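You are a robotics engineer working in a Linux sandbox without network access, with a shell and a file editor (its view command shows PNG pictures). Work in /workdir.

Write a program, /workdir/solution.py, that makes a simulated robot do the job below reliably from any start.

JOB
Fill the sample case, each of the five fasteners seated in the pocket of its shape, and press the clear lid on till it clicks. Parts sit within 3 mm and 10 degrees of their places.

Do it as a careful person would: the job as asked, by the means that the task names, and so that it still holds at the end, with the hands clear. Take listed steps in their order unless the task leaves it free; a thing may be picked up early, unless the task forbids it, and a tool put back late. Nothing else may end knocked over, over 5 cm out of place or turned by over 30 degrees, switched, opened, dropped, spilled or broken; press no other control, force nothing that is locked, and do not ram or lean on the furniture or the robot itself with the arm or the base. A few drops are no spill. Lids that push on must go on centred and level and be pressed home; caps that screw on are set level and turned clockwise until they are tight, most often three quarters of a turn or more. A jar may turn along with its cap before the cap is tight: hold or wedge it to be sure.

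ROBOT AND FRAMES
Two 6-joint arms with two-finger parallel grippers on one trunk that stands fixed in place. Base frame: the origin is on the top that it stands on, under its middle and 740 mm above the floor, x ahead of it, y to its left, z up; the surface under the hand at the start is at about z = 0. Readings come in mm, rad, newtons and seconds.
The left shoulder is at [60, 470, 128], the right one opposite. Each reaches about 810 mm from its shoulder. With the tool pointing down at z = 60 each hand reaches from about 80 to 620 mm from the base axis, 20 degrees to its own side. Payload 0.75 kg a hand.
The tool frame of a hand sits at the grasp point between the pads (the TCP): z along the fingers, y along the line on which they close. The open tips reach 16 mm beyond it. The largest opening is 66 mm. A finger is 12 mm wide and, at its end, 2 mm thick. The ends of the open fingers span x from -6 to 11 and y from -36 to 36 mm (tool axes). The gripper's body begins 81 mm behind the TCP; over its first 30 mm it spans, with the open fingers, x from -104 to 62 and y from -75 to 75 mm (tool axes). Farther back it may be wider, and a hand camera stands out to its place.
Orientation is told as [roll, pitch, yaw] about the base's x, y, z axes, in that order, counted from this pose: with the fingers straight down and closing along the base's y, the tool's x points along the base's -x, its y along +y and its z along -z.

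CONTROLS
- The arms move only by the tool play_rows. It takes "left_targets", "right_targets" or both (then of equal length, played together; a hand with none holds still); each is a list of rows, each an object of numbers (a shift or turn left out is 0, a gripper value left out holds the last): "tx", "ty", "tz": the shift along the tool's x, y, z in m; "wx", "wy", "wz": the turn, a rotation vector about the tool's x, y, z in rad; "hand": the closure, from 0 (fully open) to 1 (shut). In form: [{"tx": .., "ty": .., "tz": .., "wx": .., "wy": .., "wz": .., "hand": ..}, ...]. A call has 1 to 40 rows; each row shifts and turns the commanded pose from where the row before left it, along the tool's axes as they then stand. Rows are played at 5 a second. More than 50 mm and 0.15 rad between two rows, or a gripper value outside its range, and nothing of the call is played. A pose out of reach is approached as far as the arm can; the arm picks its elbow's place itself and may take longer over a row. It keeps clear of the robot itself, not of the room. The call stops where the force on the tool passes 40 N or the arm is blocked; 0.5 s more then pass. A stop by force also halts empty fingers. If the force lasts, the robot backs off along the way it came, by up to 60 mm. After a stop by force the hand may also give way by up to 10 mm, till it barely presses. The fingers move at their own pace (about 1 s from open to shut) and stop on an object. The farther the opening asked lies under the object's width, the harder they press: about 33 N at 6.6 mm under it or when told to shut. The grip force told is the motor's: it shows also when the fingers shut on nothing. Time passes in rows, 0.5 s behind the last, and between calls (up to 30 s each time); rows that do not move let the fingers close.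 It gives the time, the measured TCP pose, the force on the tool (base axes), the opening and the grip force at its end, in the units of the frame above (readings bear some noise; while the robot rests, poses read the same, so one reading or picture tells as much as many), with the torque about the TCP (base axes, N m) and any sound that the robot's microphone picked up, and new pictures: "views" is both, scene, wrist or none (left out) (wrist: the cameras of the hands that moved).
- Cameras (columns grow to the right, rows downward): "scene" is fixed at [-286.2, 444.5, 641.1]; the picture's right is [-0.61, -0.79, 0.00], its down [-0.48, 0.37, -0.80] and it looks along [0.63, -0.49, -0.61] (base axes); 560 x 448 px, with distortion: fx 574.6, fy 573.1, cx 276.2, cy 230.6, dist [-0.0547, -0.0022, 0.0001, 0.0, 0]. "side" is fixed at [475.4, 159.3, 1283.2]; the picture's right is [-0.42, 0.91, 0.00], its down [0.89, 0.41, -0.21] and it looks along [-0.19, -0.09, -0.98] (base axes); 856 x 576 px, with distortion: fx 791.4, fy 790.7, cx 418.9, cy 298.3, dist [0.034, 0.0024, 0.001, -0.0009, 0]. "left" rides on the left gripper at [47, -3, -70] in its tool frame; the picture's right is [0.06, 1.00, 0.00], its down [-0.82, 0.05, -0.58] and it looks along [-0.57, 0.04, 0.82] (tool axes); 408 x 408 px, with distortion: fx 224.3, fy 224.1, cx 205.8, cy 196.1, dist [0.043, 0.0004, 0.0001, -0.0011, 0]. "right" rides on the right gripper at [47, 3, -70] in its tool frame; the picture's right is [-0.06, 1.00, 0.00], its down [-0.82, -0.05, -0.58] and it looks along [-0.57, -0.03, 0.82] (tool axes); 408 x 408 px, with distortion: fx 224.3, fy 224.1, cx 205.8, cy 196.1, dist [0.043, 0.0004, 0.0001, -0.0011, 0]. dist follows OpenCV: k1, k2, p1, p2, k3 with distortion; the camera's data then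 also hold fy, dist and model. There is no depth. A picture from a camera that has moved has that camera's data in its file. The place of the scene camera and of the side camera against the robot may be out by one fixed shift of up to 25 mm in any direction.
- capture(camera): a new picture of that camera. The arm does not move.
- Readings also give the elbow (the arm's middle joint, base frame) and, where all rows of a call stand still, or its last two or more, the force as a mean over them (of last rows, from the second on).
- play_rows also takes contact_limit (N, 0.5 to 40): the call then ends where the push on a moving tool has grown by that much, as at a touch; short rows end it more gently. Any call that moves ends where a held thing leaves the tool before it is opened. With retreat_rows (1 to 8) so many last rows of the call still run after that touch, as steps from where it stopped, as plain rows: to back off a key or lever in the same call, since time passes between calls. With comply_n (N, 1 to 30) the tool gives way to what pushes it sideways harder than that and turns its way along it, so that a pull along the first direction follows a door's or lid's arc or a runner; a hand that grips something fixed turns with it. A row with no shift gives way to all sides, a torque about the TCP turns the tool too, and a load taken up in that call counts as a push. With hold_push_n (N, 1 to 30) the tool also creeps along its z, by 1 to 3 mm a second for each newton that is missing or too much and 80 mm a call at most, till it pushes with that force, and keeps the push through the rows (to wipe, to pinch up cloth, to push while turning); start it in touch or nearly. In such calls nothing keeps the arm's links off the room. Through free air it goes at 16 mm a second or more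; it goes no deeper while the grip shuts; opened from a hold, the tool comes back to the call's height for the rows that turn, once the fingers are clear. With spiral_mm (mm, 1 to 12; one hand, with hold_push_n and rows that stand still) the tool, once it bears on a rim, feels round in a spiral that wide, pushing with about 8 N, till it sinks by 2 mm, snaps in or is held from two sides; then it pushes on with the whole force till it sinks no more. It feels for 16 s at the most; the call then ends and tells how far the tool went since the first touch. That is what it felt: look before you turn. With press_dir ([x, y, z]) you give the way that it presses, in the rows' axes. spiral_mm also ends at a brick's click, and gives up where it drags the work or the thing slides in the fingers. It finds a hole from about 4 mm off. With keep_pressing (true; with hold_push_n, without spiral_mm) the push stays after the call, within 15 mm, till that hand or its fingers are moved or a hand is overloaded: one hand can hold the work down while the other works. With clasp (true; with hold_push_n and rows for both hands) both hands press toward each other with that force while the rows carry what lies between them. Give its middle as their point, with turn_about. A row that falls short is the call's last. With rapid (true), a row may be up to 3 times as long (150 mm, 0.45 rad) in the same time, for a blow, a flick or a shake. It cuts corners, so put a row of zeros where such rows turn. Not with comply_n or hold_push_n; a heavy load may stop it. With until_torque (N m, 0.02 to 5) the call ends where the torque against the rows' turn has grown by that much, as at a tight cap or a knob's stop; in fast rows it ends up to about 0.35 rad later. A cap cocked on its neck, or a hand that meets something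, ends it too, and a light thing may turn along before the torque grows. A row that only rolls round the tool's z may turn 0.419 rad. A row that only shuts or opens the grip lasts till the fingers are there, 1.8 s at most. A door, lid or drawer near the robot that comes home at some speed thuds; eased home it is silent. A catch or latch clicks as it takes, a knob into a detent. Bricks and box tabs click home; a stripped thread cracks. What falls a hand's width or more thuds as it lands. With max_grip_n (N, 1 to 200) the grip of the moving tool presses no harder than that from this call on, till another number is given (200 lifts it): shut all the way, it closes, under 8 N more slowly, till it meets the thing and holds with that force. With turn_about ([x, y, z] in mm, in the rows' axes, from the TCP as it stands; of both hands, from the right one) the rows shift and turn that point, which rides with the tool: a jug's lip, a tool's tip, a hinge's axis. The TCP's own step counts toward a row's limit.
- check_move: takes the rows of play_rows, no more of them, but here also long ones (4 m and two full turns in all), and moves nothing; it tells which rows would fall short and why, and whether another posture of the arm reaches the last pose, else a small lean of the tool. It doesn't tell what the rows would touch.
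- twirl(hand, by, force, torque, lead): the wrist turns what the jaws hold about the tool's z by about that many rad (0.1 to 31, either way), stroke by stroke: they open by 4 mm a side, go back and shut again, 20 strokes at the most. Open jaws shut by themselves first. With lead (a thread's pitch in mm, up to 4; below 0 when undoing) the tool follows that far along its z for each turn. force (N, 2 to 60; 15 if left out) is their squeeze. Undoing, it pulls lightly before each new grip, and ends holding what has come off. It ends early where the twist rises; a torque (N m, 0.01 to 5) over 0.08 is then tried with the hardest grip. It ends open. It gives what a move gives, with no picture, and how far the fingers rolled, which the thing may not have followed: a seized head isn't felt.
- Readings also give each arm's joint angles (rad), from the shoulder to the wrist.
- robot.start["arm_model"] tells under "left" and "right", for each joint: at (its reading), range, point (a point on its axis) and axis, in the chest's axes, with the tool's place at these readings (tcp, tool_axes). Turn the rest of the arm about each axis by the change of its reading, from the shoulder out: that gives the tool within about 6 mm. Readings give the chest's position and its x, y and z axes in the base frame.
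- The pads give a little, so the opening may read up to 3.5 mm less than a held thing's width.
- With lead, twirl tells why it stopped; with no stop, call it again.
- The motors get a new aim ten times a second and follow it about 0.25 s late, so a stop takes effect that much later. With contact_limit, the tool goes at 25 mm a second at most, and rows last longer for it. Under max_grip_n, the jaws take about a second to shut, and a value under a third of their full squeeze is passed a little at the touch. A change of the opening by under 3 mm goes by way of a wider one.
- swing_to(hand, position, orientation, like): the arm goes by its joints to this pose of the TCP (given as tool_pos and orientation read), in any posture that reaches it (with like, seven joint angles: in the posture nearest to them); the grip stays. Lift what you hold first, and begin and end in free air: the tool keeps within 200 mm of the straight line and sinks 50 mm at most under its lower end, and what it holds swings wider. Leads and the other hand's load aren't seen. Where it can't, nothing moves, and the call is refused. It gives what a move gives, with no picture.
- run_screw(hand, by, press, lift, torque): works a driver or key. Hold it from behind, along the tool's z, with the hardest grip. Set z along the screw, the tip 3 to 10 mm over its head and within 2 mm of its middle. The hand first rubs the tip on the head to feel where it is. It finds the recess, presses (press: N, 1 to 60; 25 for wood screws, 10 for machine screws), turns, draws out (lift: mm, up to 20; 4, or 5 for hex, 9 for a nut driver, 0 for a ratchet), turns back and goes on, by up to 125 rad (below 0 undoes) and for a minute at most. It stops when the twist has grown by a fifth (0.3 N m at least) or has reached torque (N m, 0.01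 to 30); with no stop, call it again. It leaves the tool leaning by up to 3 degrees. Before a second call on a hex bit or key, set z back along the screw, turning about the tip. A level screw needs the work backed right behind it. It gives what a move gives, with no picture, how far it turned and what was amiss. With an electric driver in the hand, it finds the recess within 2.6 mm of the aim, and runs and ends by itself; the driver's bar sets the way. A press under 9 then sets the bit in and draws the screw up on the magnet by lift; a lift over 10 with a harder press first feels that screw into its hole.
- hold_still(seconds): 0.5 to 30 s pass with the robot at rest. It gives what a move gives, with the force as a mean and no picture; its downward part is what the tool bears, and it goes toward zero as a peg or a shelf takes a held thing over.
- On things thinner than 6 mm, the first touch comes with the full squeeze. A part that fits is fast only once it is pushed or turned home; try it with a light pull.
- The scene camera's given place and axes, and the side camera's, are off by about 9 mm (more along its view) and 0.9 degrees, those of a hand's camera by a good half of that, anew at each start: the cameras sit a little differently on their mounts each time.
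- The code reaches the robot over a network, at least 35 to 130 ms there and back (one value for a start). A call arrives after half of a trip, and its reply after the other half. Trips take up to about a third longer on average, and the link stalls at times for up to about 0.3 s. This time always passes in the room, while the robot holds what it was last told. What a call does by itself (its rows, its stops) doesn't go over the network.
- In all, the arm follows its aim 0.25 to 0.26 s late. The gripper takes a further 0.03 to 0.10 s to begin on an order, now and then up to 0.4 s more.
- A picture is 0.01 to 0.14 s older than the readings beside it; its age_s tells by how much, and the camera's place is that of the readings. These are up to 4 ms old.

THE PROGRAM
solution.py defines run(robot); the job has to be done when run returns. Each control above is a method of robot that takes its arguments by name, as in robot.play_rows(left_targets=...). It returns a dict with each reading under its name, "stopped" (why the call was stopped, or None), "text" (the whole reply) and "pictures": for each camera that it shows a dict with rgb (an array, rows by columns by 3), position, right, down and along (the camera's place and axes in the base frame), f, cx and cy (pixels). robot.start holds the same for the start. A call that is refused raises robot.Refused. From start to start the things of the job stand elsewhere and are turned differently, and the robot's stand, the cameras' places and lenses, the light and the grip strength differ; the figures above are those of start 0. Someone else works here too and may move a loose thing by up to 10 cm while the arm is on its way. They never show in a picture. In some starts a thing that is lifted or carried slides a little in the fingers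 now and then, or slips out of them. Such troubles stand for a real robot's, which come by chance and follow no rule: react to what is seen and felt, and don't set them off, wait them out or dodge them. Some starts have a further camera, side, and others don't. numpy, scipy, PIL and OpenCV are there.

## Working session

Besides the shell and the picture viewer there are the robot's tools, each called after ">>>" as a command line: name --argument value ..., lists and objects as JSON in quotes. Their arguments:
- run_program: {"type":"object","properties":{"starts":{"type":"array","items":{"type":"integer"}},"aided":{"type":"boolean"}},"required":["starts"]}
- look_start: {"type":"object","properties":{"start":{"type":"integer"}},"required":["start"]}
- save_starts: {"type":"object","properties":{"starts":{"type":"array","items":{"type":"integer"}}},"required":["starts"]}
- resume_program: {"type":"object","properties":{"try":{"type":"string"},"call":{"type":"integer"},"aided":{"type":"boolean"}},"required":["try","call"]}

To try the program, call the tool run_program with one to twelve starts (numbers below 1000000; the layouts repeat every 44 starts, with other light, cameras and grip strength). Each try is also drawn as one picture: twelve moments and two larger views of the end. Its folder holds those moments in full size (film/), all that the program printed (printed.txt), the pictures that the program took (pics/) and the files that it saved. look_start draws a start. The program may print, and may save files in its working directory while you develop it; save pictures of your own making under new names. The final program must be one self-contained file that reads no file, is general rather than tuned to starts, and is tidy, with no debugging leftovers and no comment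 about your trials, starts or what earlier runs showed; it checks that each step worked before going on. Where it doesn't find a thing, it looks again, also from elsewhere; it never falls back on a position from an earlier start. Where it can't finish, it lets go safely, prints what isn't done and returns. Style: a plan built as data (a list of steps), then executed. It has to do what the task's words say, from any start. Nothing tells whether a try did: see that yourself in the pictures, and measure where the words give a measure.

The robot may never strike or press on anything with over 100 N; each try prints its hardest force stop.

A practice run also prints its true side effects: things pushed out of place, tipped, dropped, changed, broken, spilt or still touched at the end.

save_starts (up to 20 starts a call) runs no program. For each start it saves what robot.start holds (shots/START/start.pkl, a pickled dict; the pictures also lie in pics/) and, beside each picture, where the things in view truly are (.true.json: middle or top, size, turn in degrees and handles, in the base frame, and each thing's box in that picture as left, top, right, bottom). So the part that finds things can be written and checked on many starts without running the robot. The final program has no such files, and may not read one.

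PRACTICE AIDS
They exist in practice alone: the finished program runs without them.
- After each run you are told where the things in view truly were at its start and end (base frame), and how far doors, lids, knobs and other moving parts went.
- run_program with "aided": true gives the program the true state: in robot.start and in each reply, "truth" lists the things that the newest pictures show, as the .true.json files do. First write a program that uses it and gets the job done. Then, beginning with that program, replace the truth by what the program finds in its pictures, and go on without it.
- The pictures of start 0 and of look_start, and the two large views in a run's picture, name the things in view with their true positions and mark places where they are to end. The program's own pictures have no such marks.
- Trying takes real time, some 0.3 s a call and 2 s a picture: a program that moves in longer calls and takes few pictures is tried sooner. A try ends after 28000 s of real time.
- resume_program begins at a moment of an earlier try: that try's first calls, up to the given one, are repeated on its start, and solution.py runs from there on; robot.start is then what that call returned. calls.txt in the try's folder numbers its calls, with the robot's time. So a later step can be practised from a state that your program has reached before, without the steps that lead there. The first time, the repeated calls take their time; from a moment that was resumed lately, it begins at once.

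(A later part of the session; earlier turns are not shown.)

```bash
cd /workdir && sed -n 1,700p solution.py
```

```text
from collections import Counter, deque, namedtuple
from contextlib import suppress
from itertools import product

import numpy as np
import cv2
from scipy import linalg, ndimage
from scipy.spatial.transform import Rotation

DEG = np.pi / 180
DOWN = np.diag([-1.0, 1.0, -1.0])
HANDS = ("left", "right")


# ---------------------------------------------------------------- poses (4 x 4 matrices, mm and rad)

def pose(rot=None, pos=None):
    out = np.eye(4)
    if rot is not None:
        out[:3, :3] = rot
    if pos is not None:
        out[:3, 3] = pos
    return out


def shift(x=0.0, y=0.0, z=0.0):
    return pose(None, (x, y, z))


def rotation(vector):
    return cv2.Rodrigues(np.asarray(vector, float))[0]


def turn(x=0.0, y=0.0, z=0.0):
    return pose(rotation((x, y, z)))


def flat(x, y, yaw=0.0, z=0.0):
    return pose(rotation((0, 0, yaw)), (x, y, z))


def inv(T):
    return pose(T[:3, :3].T, -T[:3, :3].T @ T[:3, 3])


def from_vector(v):
    """Pose from three shifts and a rotation vector."""
    return pose(rotation(v[3:]), v[:3])


def to_vector(T):
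    return np.r_[T[:3, 3], Rotation.from_matrix(T[:3, :3]).as_rotvec()]


def apply(T, points):
    return np.asarray(points, float) @ T[:3, :3].T + T[:3, 3]


def adjoint(T):
    """Carries a small motion (shift, turn) from the frame T into its parent frame."""
    x, y, z = T[:3, 3]
    out = np.zeros((6, 6))
    out[:3, :3] = out[3:, 3:] = T[:3, :3]
    out[:3, 3:] = np.array([[0, -z, y], [z, 0, -x], [-y, x, 0]]) @ T[:3, :3]
    return out


def spread(shifts, turns, frame=None):
    """Covariance of a small motion, from standard deviations (mm, degrees) along the axes of a frame."""
    cov = np.diag(np.r_[np.broadcast_to(shifts, 3), np.broadcast_to(turns, 3) * DEG] ** 2)
    return cov if frame is None else adjoint(frame) @ cov @ adjoint(frame).T


def yaw_of(T):
    return np.arctan2(T[1, 0] - T[0, 1], T[0, 0] + T[1, 1])


def tilt_of(T):
    return np.arccos(np.clip(T[2, 2], -1, 1))


def stands(T):
    """Whether a thing at this pose stands upright on the table."""
    return T[2, 3] < 3 and tilt_of(T) < 3 * DEG


def lowest(T, points):
    return apply(T, points)[:, 2].min()


def twist_between(A, B):
    return np.linalg.norm(to_vector(inv(A) @ B)[3:])


def wrap(angle, period=2 * np.pi):
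    return (angle + period / 2) % period - period / 2


def unit(v):
    return v / np.maximum(np.linalg.norm(v, axis=-1, keepdims=True), 1e-9)


def at_height(xy, z):
    xy = np.asarray(xy, float)
    return np.concatenate([xy, np.broadcast_to(z, xy.shape[:-1])[..., None]], -1)


def box_points(*spans):
    return np.stack(np.meshgrid(*(np.linspace(a, b, 2 + int((b - a) / 32)) for a, b in spans)), -1).reshape(-1, 3)


# ---------------------------------------------------------------- convex outlines (anticlockwise)

def oblong(a, b, cut):
    return np.array([(a, cut - b), (a, b - cut), (a - cut, b), (cut - a, b),
                     (-a, b - cut), (-a, cut - b), (cut - a, -b), (a - cut, -b)], float)


def disc(r, n=24):
    t = np.arange(n) * 2 * np.pi / n
    return r * np.c_[np.cos(t), np.sin(t)]


def stadium(a, b):
    t = np.linspace(-np.pi / 2, np.pi / 2, 9)
    half = np.c_[a - b + b * np.cos(t), b * np.sin(t)]
    return np.r_[half, -half]


def wedge(a, wide, narrow, cut, nick):
    slope = (wide - narrow) / (2 * a)
    half = np.array([(a, narrow - nick), (a - nick, narrow + nick * slope),
                     (cut - a, wide - cut * slope), (-a, wide - cut)])
    return np.r_[half, half[::-1] * (1, -1)]


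def footprint(points):
    return cv2.convexHull(np.rint(2 * points[:, :2]).astype(np.int32))[:, 0] / 2


def outside(outline, xy):
    """About how far points lie outside a convex outline; below zero inside it."""
    along = unit(np.roll(outline, -1, 0) - outline)
    normal = np.c_[along[:, 1], -along[:, 0]]
    return (np.asarray(xy)[..., :2] @ normal.T - (outline * normal).sum(1)).max(-1)


def along_outline(outline, spacing, shortest=0.0):
    """Points round an outline, and its direction at each."""
    points, directions = [], []
    for a, b in zip(outline, np.roll(outline, -1, 0)):
        length = np.linalg.norm(b - a)
        if length > shortest:
            n = max(1, int(length / spacing))
            points.append(a + (b - a) * ((np.arange(n) + 0.5) / n)[:, None])
            directions.append(np.tile((b - a) / length, (n, 1)))
    return np.concatenate(points), np.concatenate(directions)


# ---------------------------------------------------------------- pictures

class Shot:
    """One picture with its lens, the pose of its camera and the pixels that the fingers hide."""

    def __init__(self, picture):
        self.rgb = np.asarray(picture["rgb"], np.float32)
        self.grey = self.rgb.mean(2)
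        self.size = np.array(self.grey.shape[::-1])
        self.focal = np.array([picture["f"], picture.get("fy", picture["f"])], float)
        self.centre = np.array([picture["cx"], picture["cy"]], float)
        self.dist = np.array(picture.get("dist", np.zeros(5)), float)
        axes = np.array([picture["right"], picture["down"], picture["along"]], float).T
        self.pose = pose(Rotation.from_matrix(axes).as_matrix(), picture["position"])
        self.hidden = np.zeros(self.grey.shape, bool)

    def project(self, points):
        """Pixels of points in the camera's frame."""
        xy = np.clip(points[..., :2] / np.maximum(points[..., 2:], 1e-3), -2.0, 2.0)
        x, y = xy[..., 0], xy[..., 1]
        k1, k2, p1, p2, k3 = self.dist
        r2 = np.minimum(x * x + y * y, 2.5)
        gain = 1 + r2 * (k1 + r2 * (k2 + r2 * k3))
        bent = np.stack([x * gain + 2 * p1 * x * y + p2 * (r2 + 2 * x * x),
                         y * gain + p1 * (r2 + 2 * y * y) + 2 * p2 * x * y], -1)
        return bent * self.focal + self.centre

    def rays(self, pixels):
        """Directions in the camera's frame, with a depth of one."""
        bent = (np.asarray(pixels, float).reshape(-1, 1, 2) - self.centre) / self.focal
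        return at_height(cv2.undistortPoints(bent, np.eye(3), self.dist)[:, 0], 1.0)

    def on_plane(self, pixels, z):
        """Where the rays of pixels meet the level z of the base frame."""
        rays = self.rays(pixels) @ self.pose[:3, :3].T
        eye = self.pose[:3, 3]
        return eye + rays * ((z - eye[2]) / np.minimum(rays[:, 2:], -0.05))

    def shows(self, pixels, margin=1.0):
        inside = ((pixels >= margin) & (pixels <= self.size - 1 - margin)).all(-1)
        index = np.clip(np.rint(pixels), 0, self.size - 1).astype(int)
        return inside & ~self.hidden[index[..., 1], index[..., 0]]

    def hide(self, points):
        """Marks what lies behind a convex thing, given by points in the camera's frame."""
        mask = np.zeros(self.grey.shape, np.uint8)
        cv2.fillConvexPoly(mask, cv2.convexHull(np.rint(self.project(points)).astype(np.int32)), 1)
        self.hidden = self.hidden | (cv2.dilate(mask, np.ones((5, 5))) > 0)

    def top_view(self, image, frame, half, step):
        """The image redrawn on the plane z = 0 of a frame (rows along its y), and where that is known."""
        x, y = np.meshgrid(*(np.arange(-h, h + step / 2, step) for h in half))
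        pixels = self.project(apply(inv(self.pose) @ frame, at_height(np.stack([x, y], -1), 0.0)))
        return sample(image, pixels), self.shows(pixels)


def sample(image, pixels):
    if pixels.size == 0:
        return np.zeros(pixels.shape[:-1] + image.shape[2:], np.float32)
    rows = pixels.astype(np.float32).reshape(len(pixels), -1, 2)
    values = cv2.remap(image, rows[..., 0], rows[..., 1], cv2.INTER_LINEAR, borderMode=cv2.BORDER_REPLICATE)
    return values.reshape(pixels.shape[:-1] + image.shape[2:])


def profiles(image, pixels, normals, steps, span=1):
    """The image across an edge at each pixel, smoothed along the edge by so many pixels each way."""
    across = pixels[:, None] + steps[None, :, None] * normals[:, None]
    side = (normals[:, ::-1] * (1, -1))[:, None]
    return np.mean([sample(image, across + k * side) for k in range(-span, span + 1)], axis=0)


def peaks(score, steps, reach):
    """Place and height of each row's peak; of two peaks the one nearer the middle is favoured."""
    top = np.zeros(score.shape, bool)
    top[:, 1:-1] = (score[:, 1:-1] >= score[:, :-2]) & (score[:, 1:-1] > score[:, 2:])
    top &= np.abs(steps) <= reach
    best = np.where(top, score * (1 - 0.5 * (steps / reach) ** 2), -np.inf).argmax(1).clip(1, len(steps) - 2)
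    rows = np.arange(len(score))
    a, b, c = score[rows, best - 1], score[rows, best], score[rows, best + 1]
    nudge = 0.5 * (a - c) / np.minimum(a - 2 * b + c, -1e-6)
    return steps[best] + np.clip(nudge, -1, 1) * (steps[1] - steps[0]), np.where(top[rows, best], b, 0.0)


def find_steps(image, pixels, normals, reach, least, span=1):
    """Offsets along the normals at which the image rises most, and whether it rises enough."""
    steps = np.arange(-reach - 2, reach + 2.01, 0.25)
    slope = 4 * ndimage.gaussian_filter1d(profiles(image, pixels, normals, steps, span), 2.5, axis=1, order=1)
    offset, height = peaks(slope, steps, reach)
    return offset, height > least


def image_normals(shot, T, points, directions, outward):
    """Pixels of edge points, and the edges' normals in the picture, on the side of the outward vectors."""
    pixels = shot.project(apply(T, points))
    along = unit(shot.project(apply(T, points + 0.1 * directions)) - pixels)
    normals = along[:, ::-1] * (1, -1)
    side = ((shot.project(apply(T, points + 0.1 * outward)) - pixels) * normals).sum(1)
    return pixels, normals * np.where(side < 0, -1, 1)[:, None]


class Fit:
    """A fitted pose, with its covariance (in its own frame), how many edge points bear it out, and how closely."""

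    def __init__(self, T, cov, errors, sought):
        self.T, self.cov, self.good = T, cov, int((np.abs(errors) < 0.8).sum())
        self.share = self.good / max(sought, 1)
        self.closeness = (1 / (1 + (errors / 0.4) ** 2)).sum() / max(sought, 1)


def fit_pose(views, guess, cov, reaches, start=None, noise=1.0):
    """Fits a model's pose in the camera's frame to edges, against a guess with a covariance.

    A view is (shot, match), where match(shot, T, reach) gives model points, their edges' normals,
    the pixels found and which were found. Blur may swell the edges of each view by a part of a pixel.
    """
    T, swells = guess if start is None else start, np.zeros(len(views))
    prior = linalg.block_diag(np.linalg.inv(cov), np.eye(len(views)) / 0.4 ** 2)
    for reach in reaches:
        found = [(shot, *match(shot, T, reach)) for shot, match in views]
        sought = sum(len(item[-1]) for item in found)
        scale = max(0.35 * reach, 0.5)
        for _ in range(3):
            rows, errors = [], []
            for own, (shot, points, normals, pixels, ok) in zip(np.eye(len(views)), found):
                points, normals = points[ok], normals[ok]
                here = shot.project(apply(T, points))
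                slopes = np.stack([((shot.project(apply(T, points + 0.01 * axis)) - here) * normals).sum(1)
                                   for axis in np.eye(3)], 1) / 0.01
                rows.append(np.c_[slopes, np.cross(points, slopes), np.tile(own, (len(points), 1))])
                errors.append(((pixels[ok] - here) * normals).sum(1) - own @ swells)
            rows, errors = np.concatenate(rows), np.concatenate(errors)
            weights = 1 / (1 + (errors / scale) ** 2) ** 2 / (noise * max(1.0, scale)) ** 2
            info = prior + rows.T @ (rows * weights[:, None])
            strayed = np.r_[to_vector(inv(guess) @ T), swells]
            change = np.linalg.solve(info, rows.T @ (weights * errors) - prior @ strayed)
            T, swells = T @ from_vector(change[:6]), swells + change[6:]
    return Fit(T, np.linalg.inv(info)[:6, :6], errors, sought)


# ---------------------------------------------------------------- the fingers as their camera sees them

TIP_Z = 16.0
PAD_X = 3.8
# The outline of a finger: where each edge starts (y from the pad), its way, its outer side and its length.
FINGER_EDGES = (((-1.1, -0.1, TIP_Z), (1.0, 0.0, 0.0), (0.0, -1.0, 0.0), 9.5),
                ((-1.1, -0.1, TIP_Z), (-0.367, 0.103, -1.0), (-0.3, -1.0, 0.0), 48.0),
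                ((8.7, 2.2, TIP_Z), (0.202, 0.429, -1.0), (1.0, 0.0, 0.4), 34.0))


def finger_edges(opening):
    points, directions, outward = [], [], []
    for side in (-1, 1):
        mirror = np.array([1, side, 1])
        for start, way, out, length in FINGER_EDGES:
            steps = np.arange(1.5, length - 1, 1.2)[:, None]
            points.append((np.add(start, (0, opening / 2, 0)) + steps * way) * mirror)
            directions.append(np.tile(unit(mirror * way), (len(steps), 1)))
            outward.append(np.tile(mirror * out, (len(steps), 1)))
    return [np.concatenate(v) for v in (points, directions, outward)]


def finger_mask(shot, tool, opening, margin=3):
    """The pixels that the fingers hide; tool is the tool's pose in the camera's frame."""
    mask = np.zeros(shot.grey.shape, np.uint8)
    _, (inner, inner_way, _, _), (outer, outer_way, _, _) = FINGER_EDGES
    steps = np.linspace(0, 62, 12)[:, None]
    border = np.r_[(outer + 0.62 * steps * outer_way)[::-1], [(8.8, -0.1, TIP_Z)], inner + steps * inner_way]
    for side in (-1, 1):
        pixels = shot.project(apply(tool, (border + (0, opening / 2, 0)) * (1, side, 1)))
        far = shot.centre[0] + side * 2000
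        pixels = np.r_[pixels, [(pixels[-1, 0], 2000), (far, 2000), (far, pixels[0, 1])]]
        cv2.fillPoly(mask, [np.rint(pixels).astype(np.int32)], 1)
    return cv2.dilate(mask, cv2.getStructuringElement(cv2.MORPH_ELLIPSE, (2 * margin + 1,) * 2)) > 0


def calibrate_mount(looks, given):
    """The tool's pose in the camera's frame, from pictures of the fingers: (shot, opening) pairs."""
    shifts = np.stack(np.meshgrid(*[np.arange(-20, 20.1, 1.5)] * 3), -1).reshape(-1, 3)
    score, views = 0, []
    for shot, opening in looks:
        points, directions, outward = finger_edges(opening)
        near = np.flatnonzero(points[:, 2] > -10)[::2]
        _, normals = image_normals(shot, given, points[near], directions[near], outward[near])
        pixels = shot.project(apply(given, points[near] + shifts[:, None]))
        light = np.log(cv2.GaussianBlur(shot.grey, (0, 0), 1.0) + 10)
        contrast = sample(light, pixels + 2 * normals) - sample(light, pixels - 2 * normals)
        score = score + np.minimum(contrast, 0.2).mean(1)

        def match(shot, T, reach, edges=(points, directions, outward)):
            pixels, normals = image_normals(shot, T, *edges)
            seen = shot.shows(pixels, reach + 2)
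            offset, ok = find_steps(shot.grey, pixels[seen], normals[seen], reach, 4.0)
            return edges[0][seen], normals[seen], pixels[seen] + offset[:, None] * normals[seen], ok

        views.append((shot, match))
    cov, starts = spread((3.5, 3.5, 6.5), 0.4, inv(given)), []
< truncated lines 356-397 >
...* (-1, 1), 0.0)
        wall_shows = ((eye[:2] - xy) * inward[:, :2]).sum(1) > 0
        for z, other, side in ((BAND_TOP, EDGE_TOP, wall_shows), (EDGE_TOP, BAND_TOP, ~wall_shows)):
            yield edge_set(xy, along, z, inward, side & (outside(outline, sighted(eye, xy, z, other)) < -0.3))


def border_edges(eye):
    """The edges of the block and of the plate under it that show from the eye."""
    xy, along = along_outline(BLOCK, 4.0, 5.0)
    out = at_height(along[:, ::-1] * (1, -1), 0.0)
    facing = ((eye[:2] - xy) * out[:, :2]).sum(1) / (eye[2] - BAND_TOP)
    against_table = outside(PLATE, sighted(eye, xy, EDGE_TOP, PLATE_TOP)) > 1.0
    yield edge_set(xy, along, EDGE_TOP, out, (facing < 0) & against_table)
    yield edge_set(xy, along, BAND_TOP, (0, 0, -1), facing > 0.3)
    yield edge_set(xy, along, PLATE_TOP, (0, 0, 1), facing > 0.3)
    xy, along = along_outline(PLATE, 4.0, 5.0)
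    out = at_height(along[:, ::-1] * (1, -1), 0.0)
    facing = ((eye[:2] - xy) * out[:, :2]).sum(1) > 0
    yield edge_set(xy, along, PLATE_TOP, out, ~facing & (outside(BLOCK, sighted(eye, xy, PLATE_TOP, EDGE_TOP)) > 1.0))


def edge_matcher(edges, covered, least, span):
    """Matches the edges that show from an eye; covered marks pixels where other things are in the way."""

    def match(shot, T, reach):
        points, directions, bright = (np.concatenate(v) for v in zip(*edges(inv(T)[:3, 3])))
        pixels, normals = image_normals(shot, T, points, directions, bright)
        seen = shot.shows(pixels + reach * normals, 2) & shot.shows(pixels - reach * normals, 2)
        seen &= sample(covered, pixels) == 0
        points, pixels, normals = points[seen], pixels[seen], normals[seen]
        offset, ok = find_steps(shot.grey, pixels, normals, reach, least, span)
        return points, normals, pixels + offset[:, None] * normals, ok

    return match


def brightness(shot, around):
    """From -1 for things as dark as the case to +1 for the table around a pose and for the fasteners."""
    value = shot.rgb.max(2)
    view, known = shot.top_view(value, around, (170, 130), 8.0)
    level = np.percentile(view[known], 80) if known.sum() > 20 else np.median(value)
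    return np.tanh((np.log(value + 1) - np.log(0.62 * level + 1)) / 0.15).astype(np.float32)


def search_case(shot, around, half, yaws, step=2.0):
    """The pose on the table near a given one that looks most like the case, and its score up to 1."""
    x, y = np.meshgrid(np.arange(-112, 112.1, step), np.arange(-72, 72.1, step))
    xy = np.stack([x, y], -1)
    pattern = np.where(outside(BLOCK, xy) < 0, -1.0, np.where(outside(PLATE, xy) > 3, 1.0, 0.0))
    pattern[(np.abs(xy - PRINT_MIDDLE) < PRINT_HALF).all(-1)] = 0
    for middle, outline in POCKETS.values():
        pattern[outside(outline + middle, xy) < 0] = 3.0
    pattern = pattern.astype(np.float32)
    image, best = brightness(shot, around), (-np.inf, None)
    half = np.ceil(np.divide(half, step)) * step
    for yaw in yaws:
        frame = around @ turn(z=yaw)
        view, known = shot.top_view(image, frame @ shift(z=EDGE_TOP), half + (112, 72), step)
        score = cv2.matchTemplate(view * known, pattern, cv2.TM_CCORR) / np.abs(pattern).sum()
        row, column = np.unravel_index(score.argmax(), score.shape)
        if score.max() > best[0]:
            best = score.max(), frame @ shift(column * step - half[0], row * step - half[1])
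    return best[1], best[0]


def fit_case(shot, guess, cov, start, pockets, covered, filling):
    """Fits the case's pose in the camera's frame: from the start, and as led by its pockets and their filling alone."""
    inner = [(shot, match) for match in filling]
    if pockets:
        inner.append((shot, edge_matcher(lambda eye: pocket_edges(eye, pockets), covered, 3.5, 1)))
    whole = inner + [(shot, edge_matcher(border_edges, covered, 2.0, 3))]
    led = fit_pose(inner, guess, cov, (8, 6, 4), start)
    return max((fit_pose(whole, guess, cov, (5, 3, 2), T) for T in (start, led.T)), key=lambda fit: fit.good)


# ---------------------------------------------------------------- the fasteners (origin: middle of the underside)

def inset(outline, by):
    along = unit(np.roll(outline, -1, 0) - outline)
    after = along[:, ::-1] * (-1, 1)
    before = np.roll(after, 1, 0)
    return outline + by * (before + after) / (1 + (before * after).sum(1, keepdims=True))


def prism(outline, low, high, under, over):
    """The corners of an outline drawn up from low to high, with a chamfer under and over it."""
    layers = ((low, under), (low + under, 0.0), (high - over, 0.0), (high, over))
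    return np.concatenate([at_height(inset(outline, by), z) for z, by in layers])


def globe(radius, middle, low, high):
    heights = middle + radius * np.sin(np.linspace(*np.arcsin((np.array([low, high]) - middle) / radius), 12))
    return np.concatenate([at_height(disc(np.sqrt(radius ** 2 - (z - middle) ** 2), 36), z) for z in heights])


class Part:
    """A fastener: its hue, its convex pieces, the angle by which it repeats, and the turns by which it may topple."""

    def __init__(self, colour, pieces, period, notch=0.0, topples=()):
        self.colour, self.pieces, self.period, self.notch = np.array(colour, float), pieces, period, notch
        self.corners = np.concatenate(pieces)
        self.size = np.ptp(self.corners, axis=0)
        self.rests = [np.eye(4)] + [shift(z=-apply(T, self.corners)[:, 2].min()) @ T for T in topples]


PARTS = {
    "buckle": Part((48, 74, 150), [prism(oblong(24.9, 15.92, 3.0), 0, 13.0, 1.3, 0.7)], np.pi, 8.5),
    "wheel": Part((68, 126, 81), [prism(wedge(16.7, 14.35, 6.3, 3.1, 1.65), 0, 14.0, 1.4, 0.1)], 2 * np.pi),
    "two-hole": Part((205, 165, 40), [prism(stadium(17.9, 9.95), 0, 14.0, 1.6, 1.0)], np.pi),
    "cube": Part((215, 105, 45), [prism(oblong(9.48, 9.48, 1.6), 0, 16.9, 1.4, 1.0),
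                                  prism(oblong(5.2, 5.2, 1.5), 16.0, 21.3, 0.0, 0.4)], np.pi / 2,
                 topples=[turn(y=90 * DEG), turn(y=90 * DEG) @ turn(z=45 * DEG)]),
    "ball": Part((175, 58, 56), [globe(9.48, 9.0, 0.0, 17.3), prism(disc(4.7), 16.0, 21.5, 0.0, 0.4)], 0.0,
                 topples=[turn(y=114 * DEG), turn(y=75 * DEG)]),
}
SUNK = CASE_TOP - POCKET_FLOOR + 0.5


def balanced(shot, around):
    """The picture with the table near a pose as neutral grey of brightness one."""
    view, known = shot.top_view(shot.rgb, around, (200, 200), 10.0)
    table = view[known] if known.sum() > 40 else shot.rgb[~shot.hidden]
    table = table[table.min(1) >= np.percentile(table.min(1), 60)]
    return shot.rgb / np.maximum(np.median(table, axis=0), 1.0).astype(np.float32)


def tint(image, colour):
    """How much of a colour each pixel of a balanced picture holds; grey, light or dark, holds none."""
    return image @ unit(colour - colour.mean()).astype(np.float32)


def silhouette(part, shot, T, spacing=1.5):
    """Points on a part's outline as the camera sees it, with their pixels and the outward normals there."""
    hulls = []
    for piece in part.pieces:
        pixels = shot.project(apply(T, piece))
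        index = cv2.convexHull(pixels.astype(np.float32), returnPoints=False)[:, 0]
        hulls.append((piece[index], pixels[index]))
    found = []
    for corners, pixels in hulls:
        sides = np.roll(pixels, -1, 0) - pixels
        ends = np.r_[0, np.cumsum(np.linalg.norm(sides, axis=1))]
        places = np.arange(0, ends[-1], spacing)
        side = np.searchsorted(ends, places, "right") - 1
        share = ((places - ends[side]) / np.diff(ends)[side])[:, None]
        points = corners[side] + share * (np.roll(corners, -1, 0) - corners)[side]
        seen = shot.project(apply(T, points))
        keep = np.abs(points[:, 0]) >= part.notch * (np.abs(points[:, 1]) > 10)
        for _, other in hulls:
            if other is not pixels:
                keep &= outside(other, seen) > 1.0
        found.append((points[keep], seen[keep], (unit(sides)[side, ::-1] * (1, -1))[keep]))
    return [np.concatenate(v) for v in zip(*found)]


def part_matcher(part, image, sunk):
    """Matches a part's outline, above the depth that it is sunk by, to where its colour ends."""
    colour, pale = tint(image, part.colour), np.linalg.norm(part.colour - part.colour.mean()) / 540
    rough = pale * np.tanh(cv2.GaussianBlur(colour, (0, 0), 0.7) / pale)

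    def match(shot, T, reach):
        points, pixels, normals = silhouette(part, shot, T)
        seen = shot.shows(pixels, 2) & shot.shows(pixels + 2 * normals, 2) & (points[:, 2] >= sunk)
        points, pixels, normals = points[seen], pixels[seen], normals[seen]
        values, least = (rough, 0.009) if reach > 4 else (colour, 0.014)
        offset, ok = find_steps(-values, pixels, normals, reach, least)
        found = pixels + offset[:, None] * normals
        return points, normals, found, ok & shot.shows(found)

    return match


def filling_matcher(name, place, image):
    """Matches a seated fastener as a mark on the case."""
    own = part_matcher(PARTS[name], image, SUNK)

    def match(shot, T, reach):
        points, *rest = own(shot, T @ place, reach)
        return [values[::3] for values in (apply(place, points), *rest)]

    return match


# ---------------------------------------------------------------- the lid (origin: middle of its lower rim)

LID = oblong(96.8, 55.4, 2.0)
LID_TOP, HANDLE_TOP, RIM = 35.2, 50.7, 2.5
HANDLE = Part((60, 60, 60), [prism(oblong(23.8, 6.83, 1.3), LID_TOP, HANDLE_TOP, 0.3, 1.9)], np.pi)
RIM_LEVELS = (4.9, 33.2)


def find_lines(image, pixels, normals, widths, reach, least):
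    """Offsets along the normals of bright lines of about these widths, and whether they stand out enough."""
    steps = np.arange(-reach - 1, reach + 1.01, 0.25)
    aside = normals * np.maximum(0.5 * widths + 1.2, 2.0)[:, None]
    near = normals * (0.22 * widths)[:, None]
    line = (profiles(image, pixels + near, normals, steps) + profiles(image, pixels - near, normals, steps)) / 2
    beside = np.maximum(profiles(image, pixels + aside, normals, steps),
                        profiles(image, pixels - aside, normals, steps))
    offset, height = peaks(ndimage.gaussian_filter1d(line - beside, 2.0, axis=1), steps, reach)
    return offset, height > least


def lid_matcher(shot):
    light = 100 * np.log(shot.grey + 10)

    def match(shot, T, reach):
        points, pixels, normals = silhouette(HANDLE, shot, T)
        offset, ok = find_steps(shot.grey, pixels, normals, reach, 4.0)
        found = [(points, normals, pixels, offset, ok)]
        xy, along = along_outline(LID, 4.0, 5.0)
        out = at_height(along[:, ::-1] * (1, -1), 0.0)
        lines = [(at_height(xy, z), *image_normals(shot, T, at_height(xy, z), at_height(along, 0.0), out))
                 for z in RIM_LEVELS]
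        gap = np.abs(((lines[0][1] - lines[1][1]) * lines[1][2]).sum(1))
        for points, pixels, normals in lines:
            widths = 1.2 * RIM * shot.focal[0] / np.maximum(apply(T, points)[:, 2], 30.0)
            offset, ok = find_lines(light, pixels, normals, widths, reach, 3.0)
            found.append([v[gap > widths + 3] for v in (points, normals, pixels, offset, ok)])
        points, normals, pixels, offset, ok = (np.concatenate(v) for v in zip(*found))
        seen = shot.shows(pixels + 4 * normals, 2) & shot.shows(pixels - 4 * normals, 2)
        return points[seen], normals[seen], (pixels + offset[:, None] * normals)[seen], ok[seen]

    return match


# ---------------------------------------------------------------- all things as obstacles and as loads

def outermost(points):
    """The few points that stand out farthest, all round."""
    return points[np.unique((points @ box_points(*[(-16, 16)] * 3).T).argmax(0))]


def slab(outline, top):
    return np.concatenate([at_height(np.r_[outline, along_outline(outline, 25.0, 5.0)[0]], z) for z in (0.0, top)])


SOLIDS = {name: [outermost(part.corners)] for name, part in PARTS.items()}
SOLIDS["case"] = [slab(PLATE, CASE_TOP)]
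SOLIDS["lid"] = [slab(LID, LID_TOP), outermost(HANDLE.corners)]
HULLS = {name: solids[0] for name, solids in SOLIDS.items()}
# The convex pieces of each load that hide or blur what lies behind them.
SCREENS = {name: [part.corners] for name, part in PARTS.items()}
SCREENS["lid"] = [HANDLE.corners] + [box_points(x, y, (0, LID_TOP)) for x, y in (
    ((-97, 97), (51, 56)), ((-97, 97), (-56, -51)), ((92.5, 97), (-56, 56)), ((-97, -92.5), (-56, 56)))]


def raised(name, T):
    """Whether a thing at this pose lies on another."""
    return lowest(T, HULLS[name]) > 6


# ---------------------------------------------------------------- the arms' kinematics

JOINTS = [0, 1, 3, 4, 5, 6]


def tool_reading(reply, hand):
    return pose(Rotation.from_euler("xyz", reply[hand + "_orientation"]).as_matrix() @ DOWN, reply[hand + "_tool_pos"])


class Chain:
    """Waist, shoulder, elbow and a wrist whose three axes meet, laid out with all joints at zero."""

    def __init__(self, start, hand):
        model = start["arm_model"][hand]
        self.limits = np.array(model["range"])[JOINTS]
        self.axes = unit(np.array(model["axis"])[JOINTS])
        self.points = np.array(model["point"])[JOINTS] + np.subtract(start[hand + "_tool_pos"], model["tcp"])
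        self.tool = tool_reading(start, hand)
        frames = self.frames(-np.array(model["at"])[JOINTS])
        self.axes = np.array([f[:3, :3] @ a for f, a in zip(frames, self.axes)])
        self.points = np.array([apply(f, p) for f, p in zip(frames, self.points)])
        self.tool = frames[-1] @ self.tool
        self.shoulder = self.points[1]
        self.wrist_in_tool = apply(inv(self.tool), self.points[4])

    def frames(self, q):
        out, T = [], np.eye(4)
        for axis, point, angle in zip(self.axes, self.points, q):
            rot = rotation(axis * angle)
            T = T @ pose(rot, point - rot @ point)
            out.append(T)
        return out

    def forward(self, q):
        return self.frames(q)[-1] @ self.tool

    def jacobian(self, q):
        """The tool's shift and turn (base axes) for a turn of each joint."""
        frames = self.frames(q)
        axes = np.array([f[:3, :3] @ a for f, a in zip(frames, self.axes)])
        points = np.array([apply(f, p) for f, p in zip(frames, self.points)])
        return np.r_[np.cross(axes, (frames[-1] @ self.tool)[:3, 3] - points).T, axes.T]

    def inverse(self, T):
        """The joints for a tool pose, elbow up and wrist bent down; None where the arm is too short."""
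        upper, fore = self.points[2] - self.shoulder, self.points[4] - self.points[2]
        reach = apply(T, self.wrist_in_tool) - self.shoulder
        a, b, c = np.linalg.norm([upper, fore, reach], axis=1)
        if not abs(a - b) + 1 < c < a + b - 0.01:
            return None
        rise = np.arcsin(reach[2] / c)
        upper_rise = rise + np.arccos((a * a + c * c - b * b) / (2 * a * c))
```

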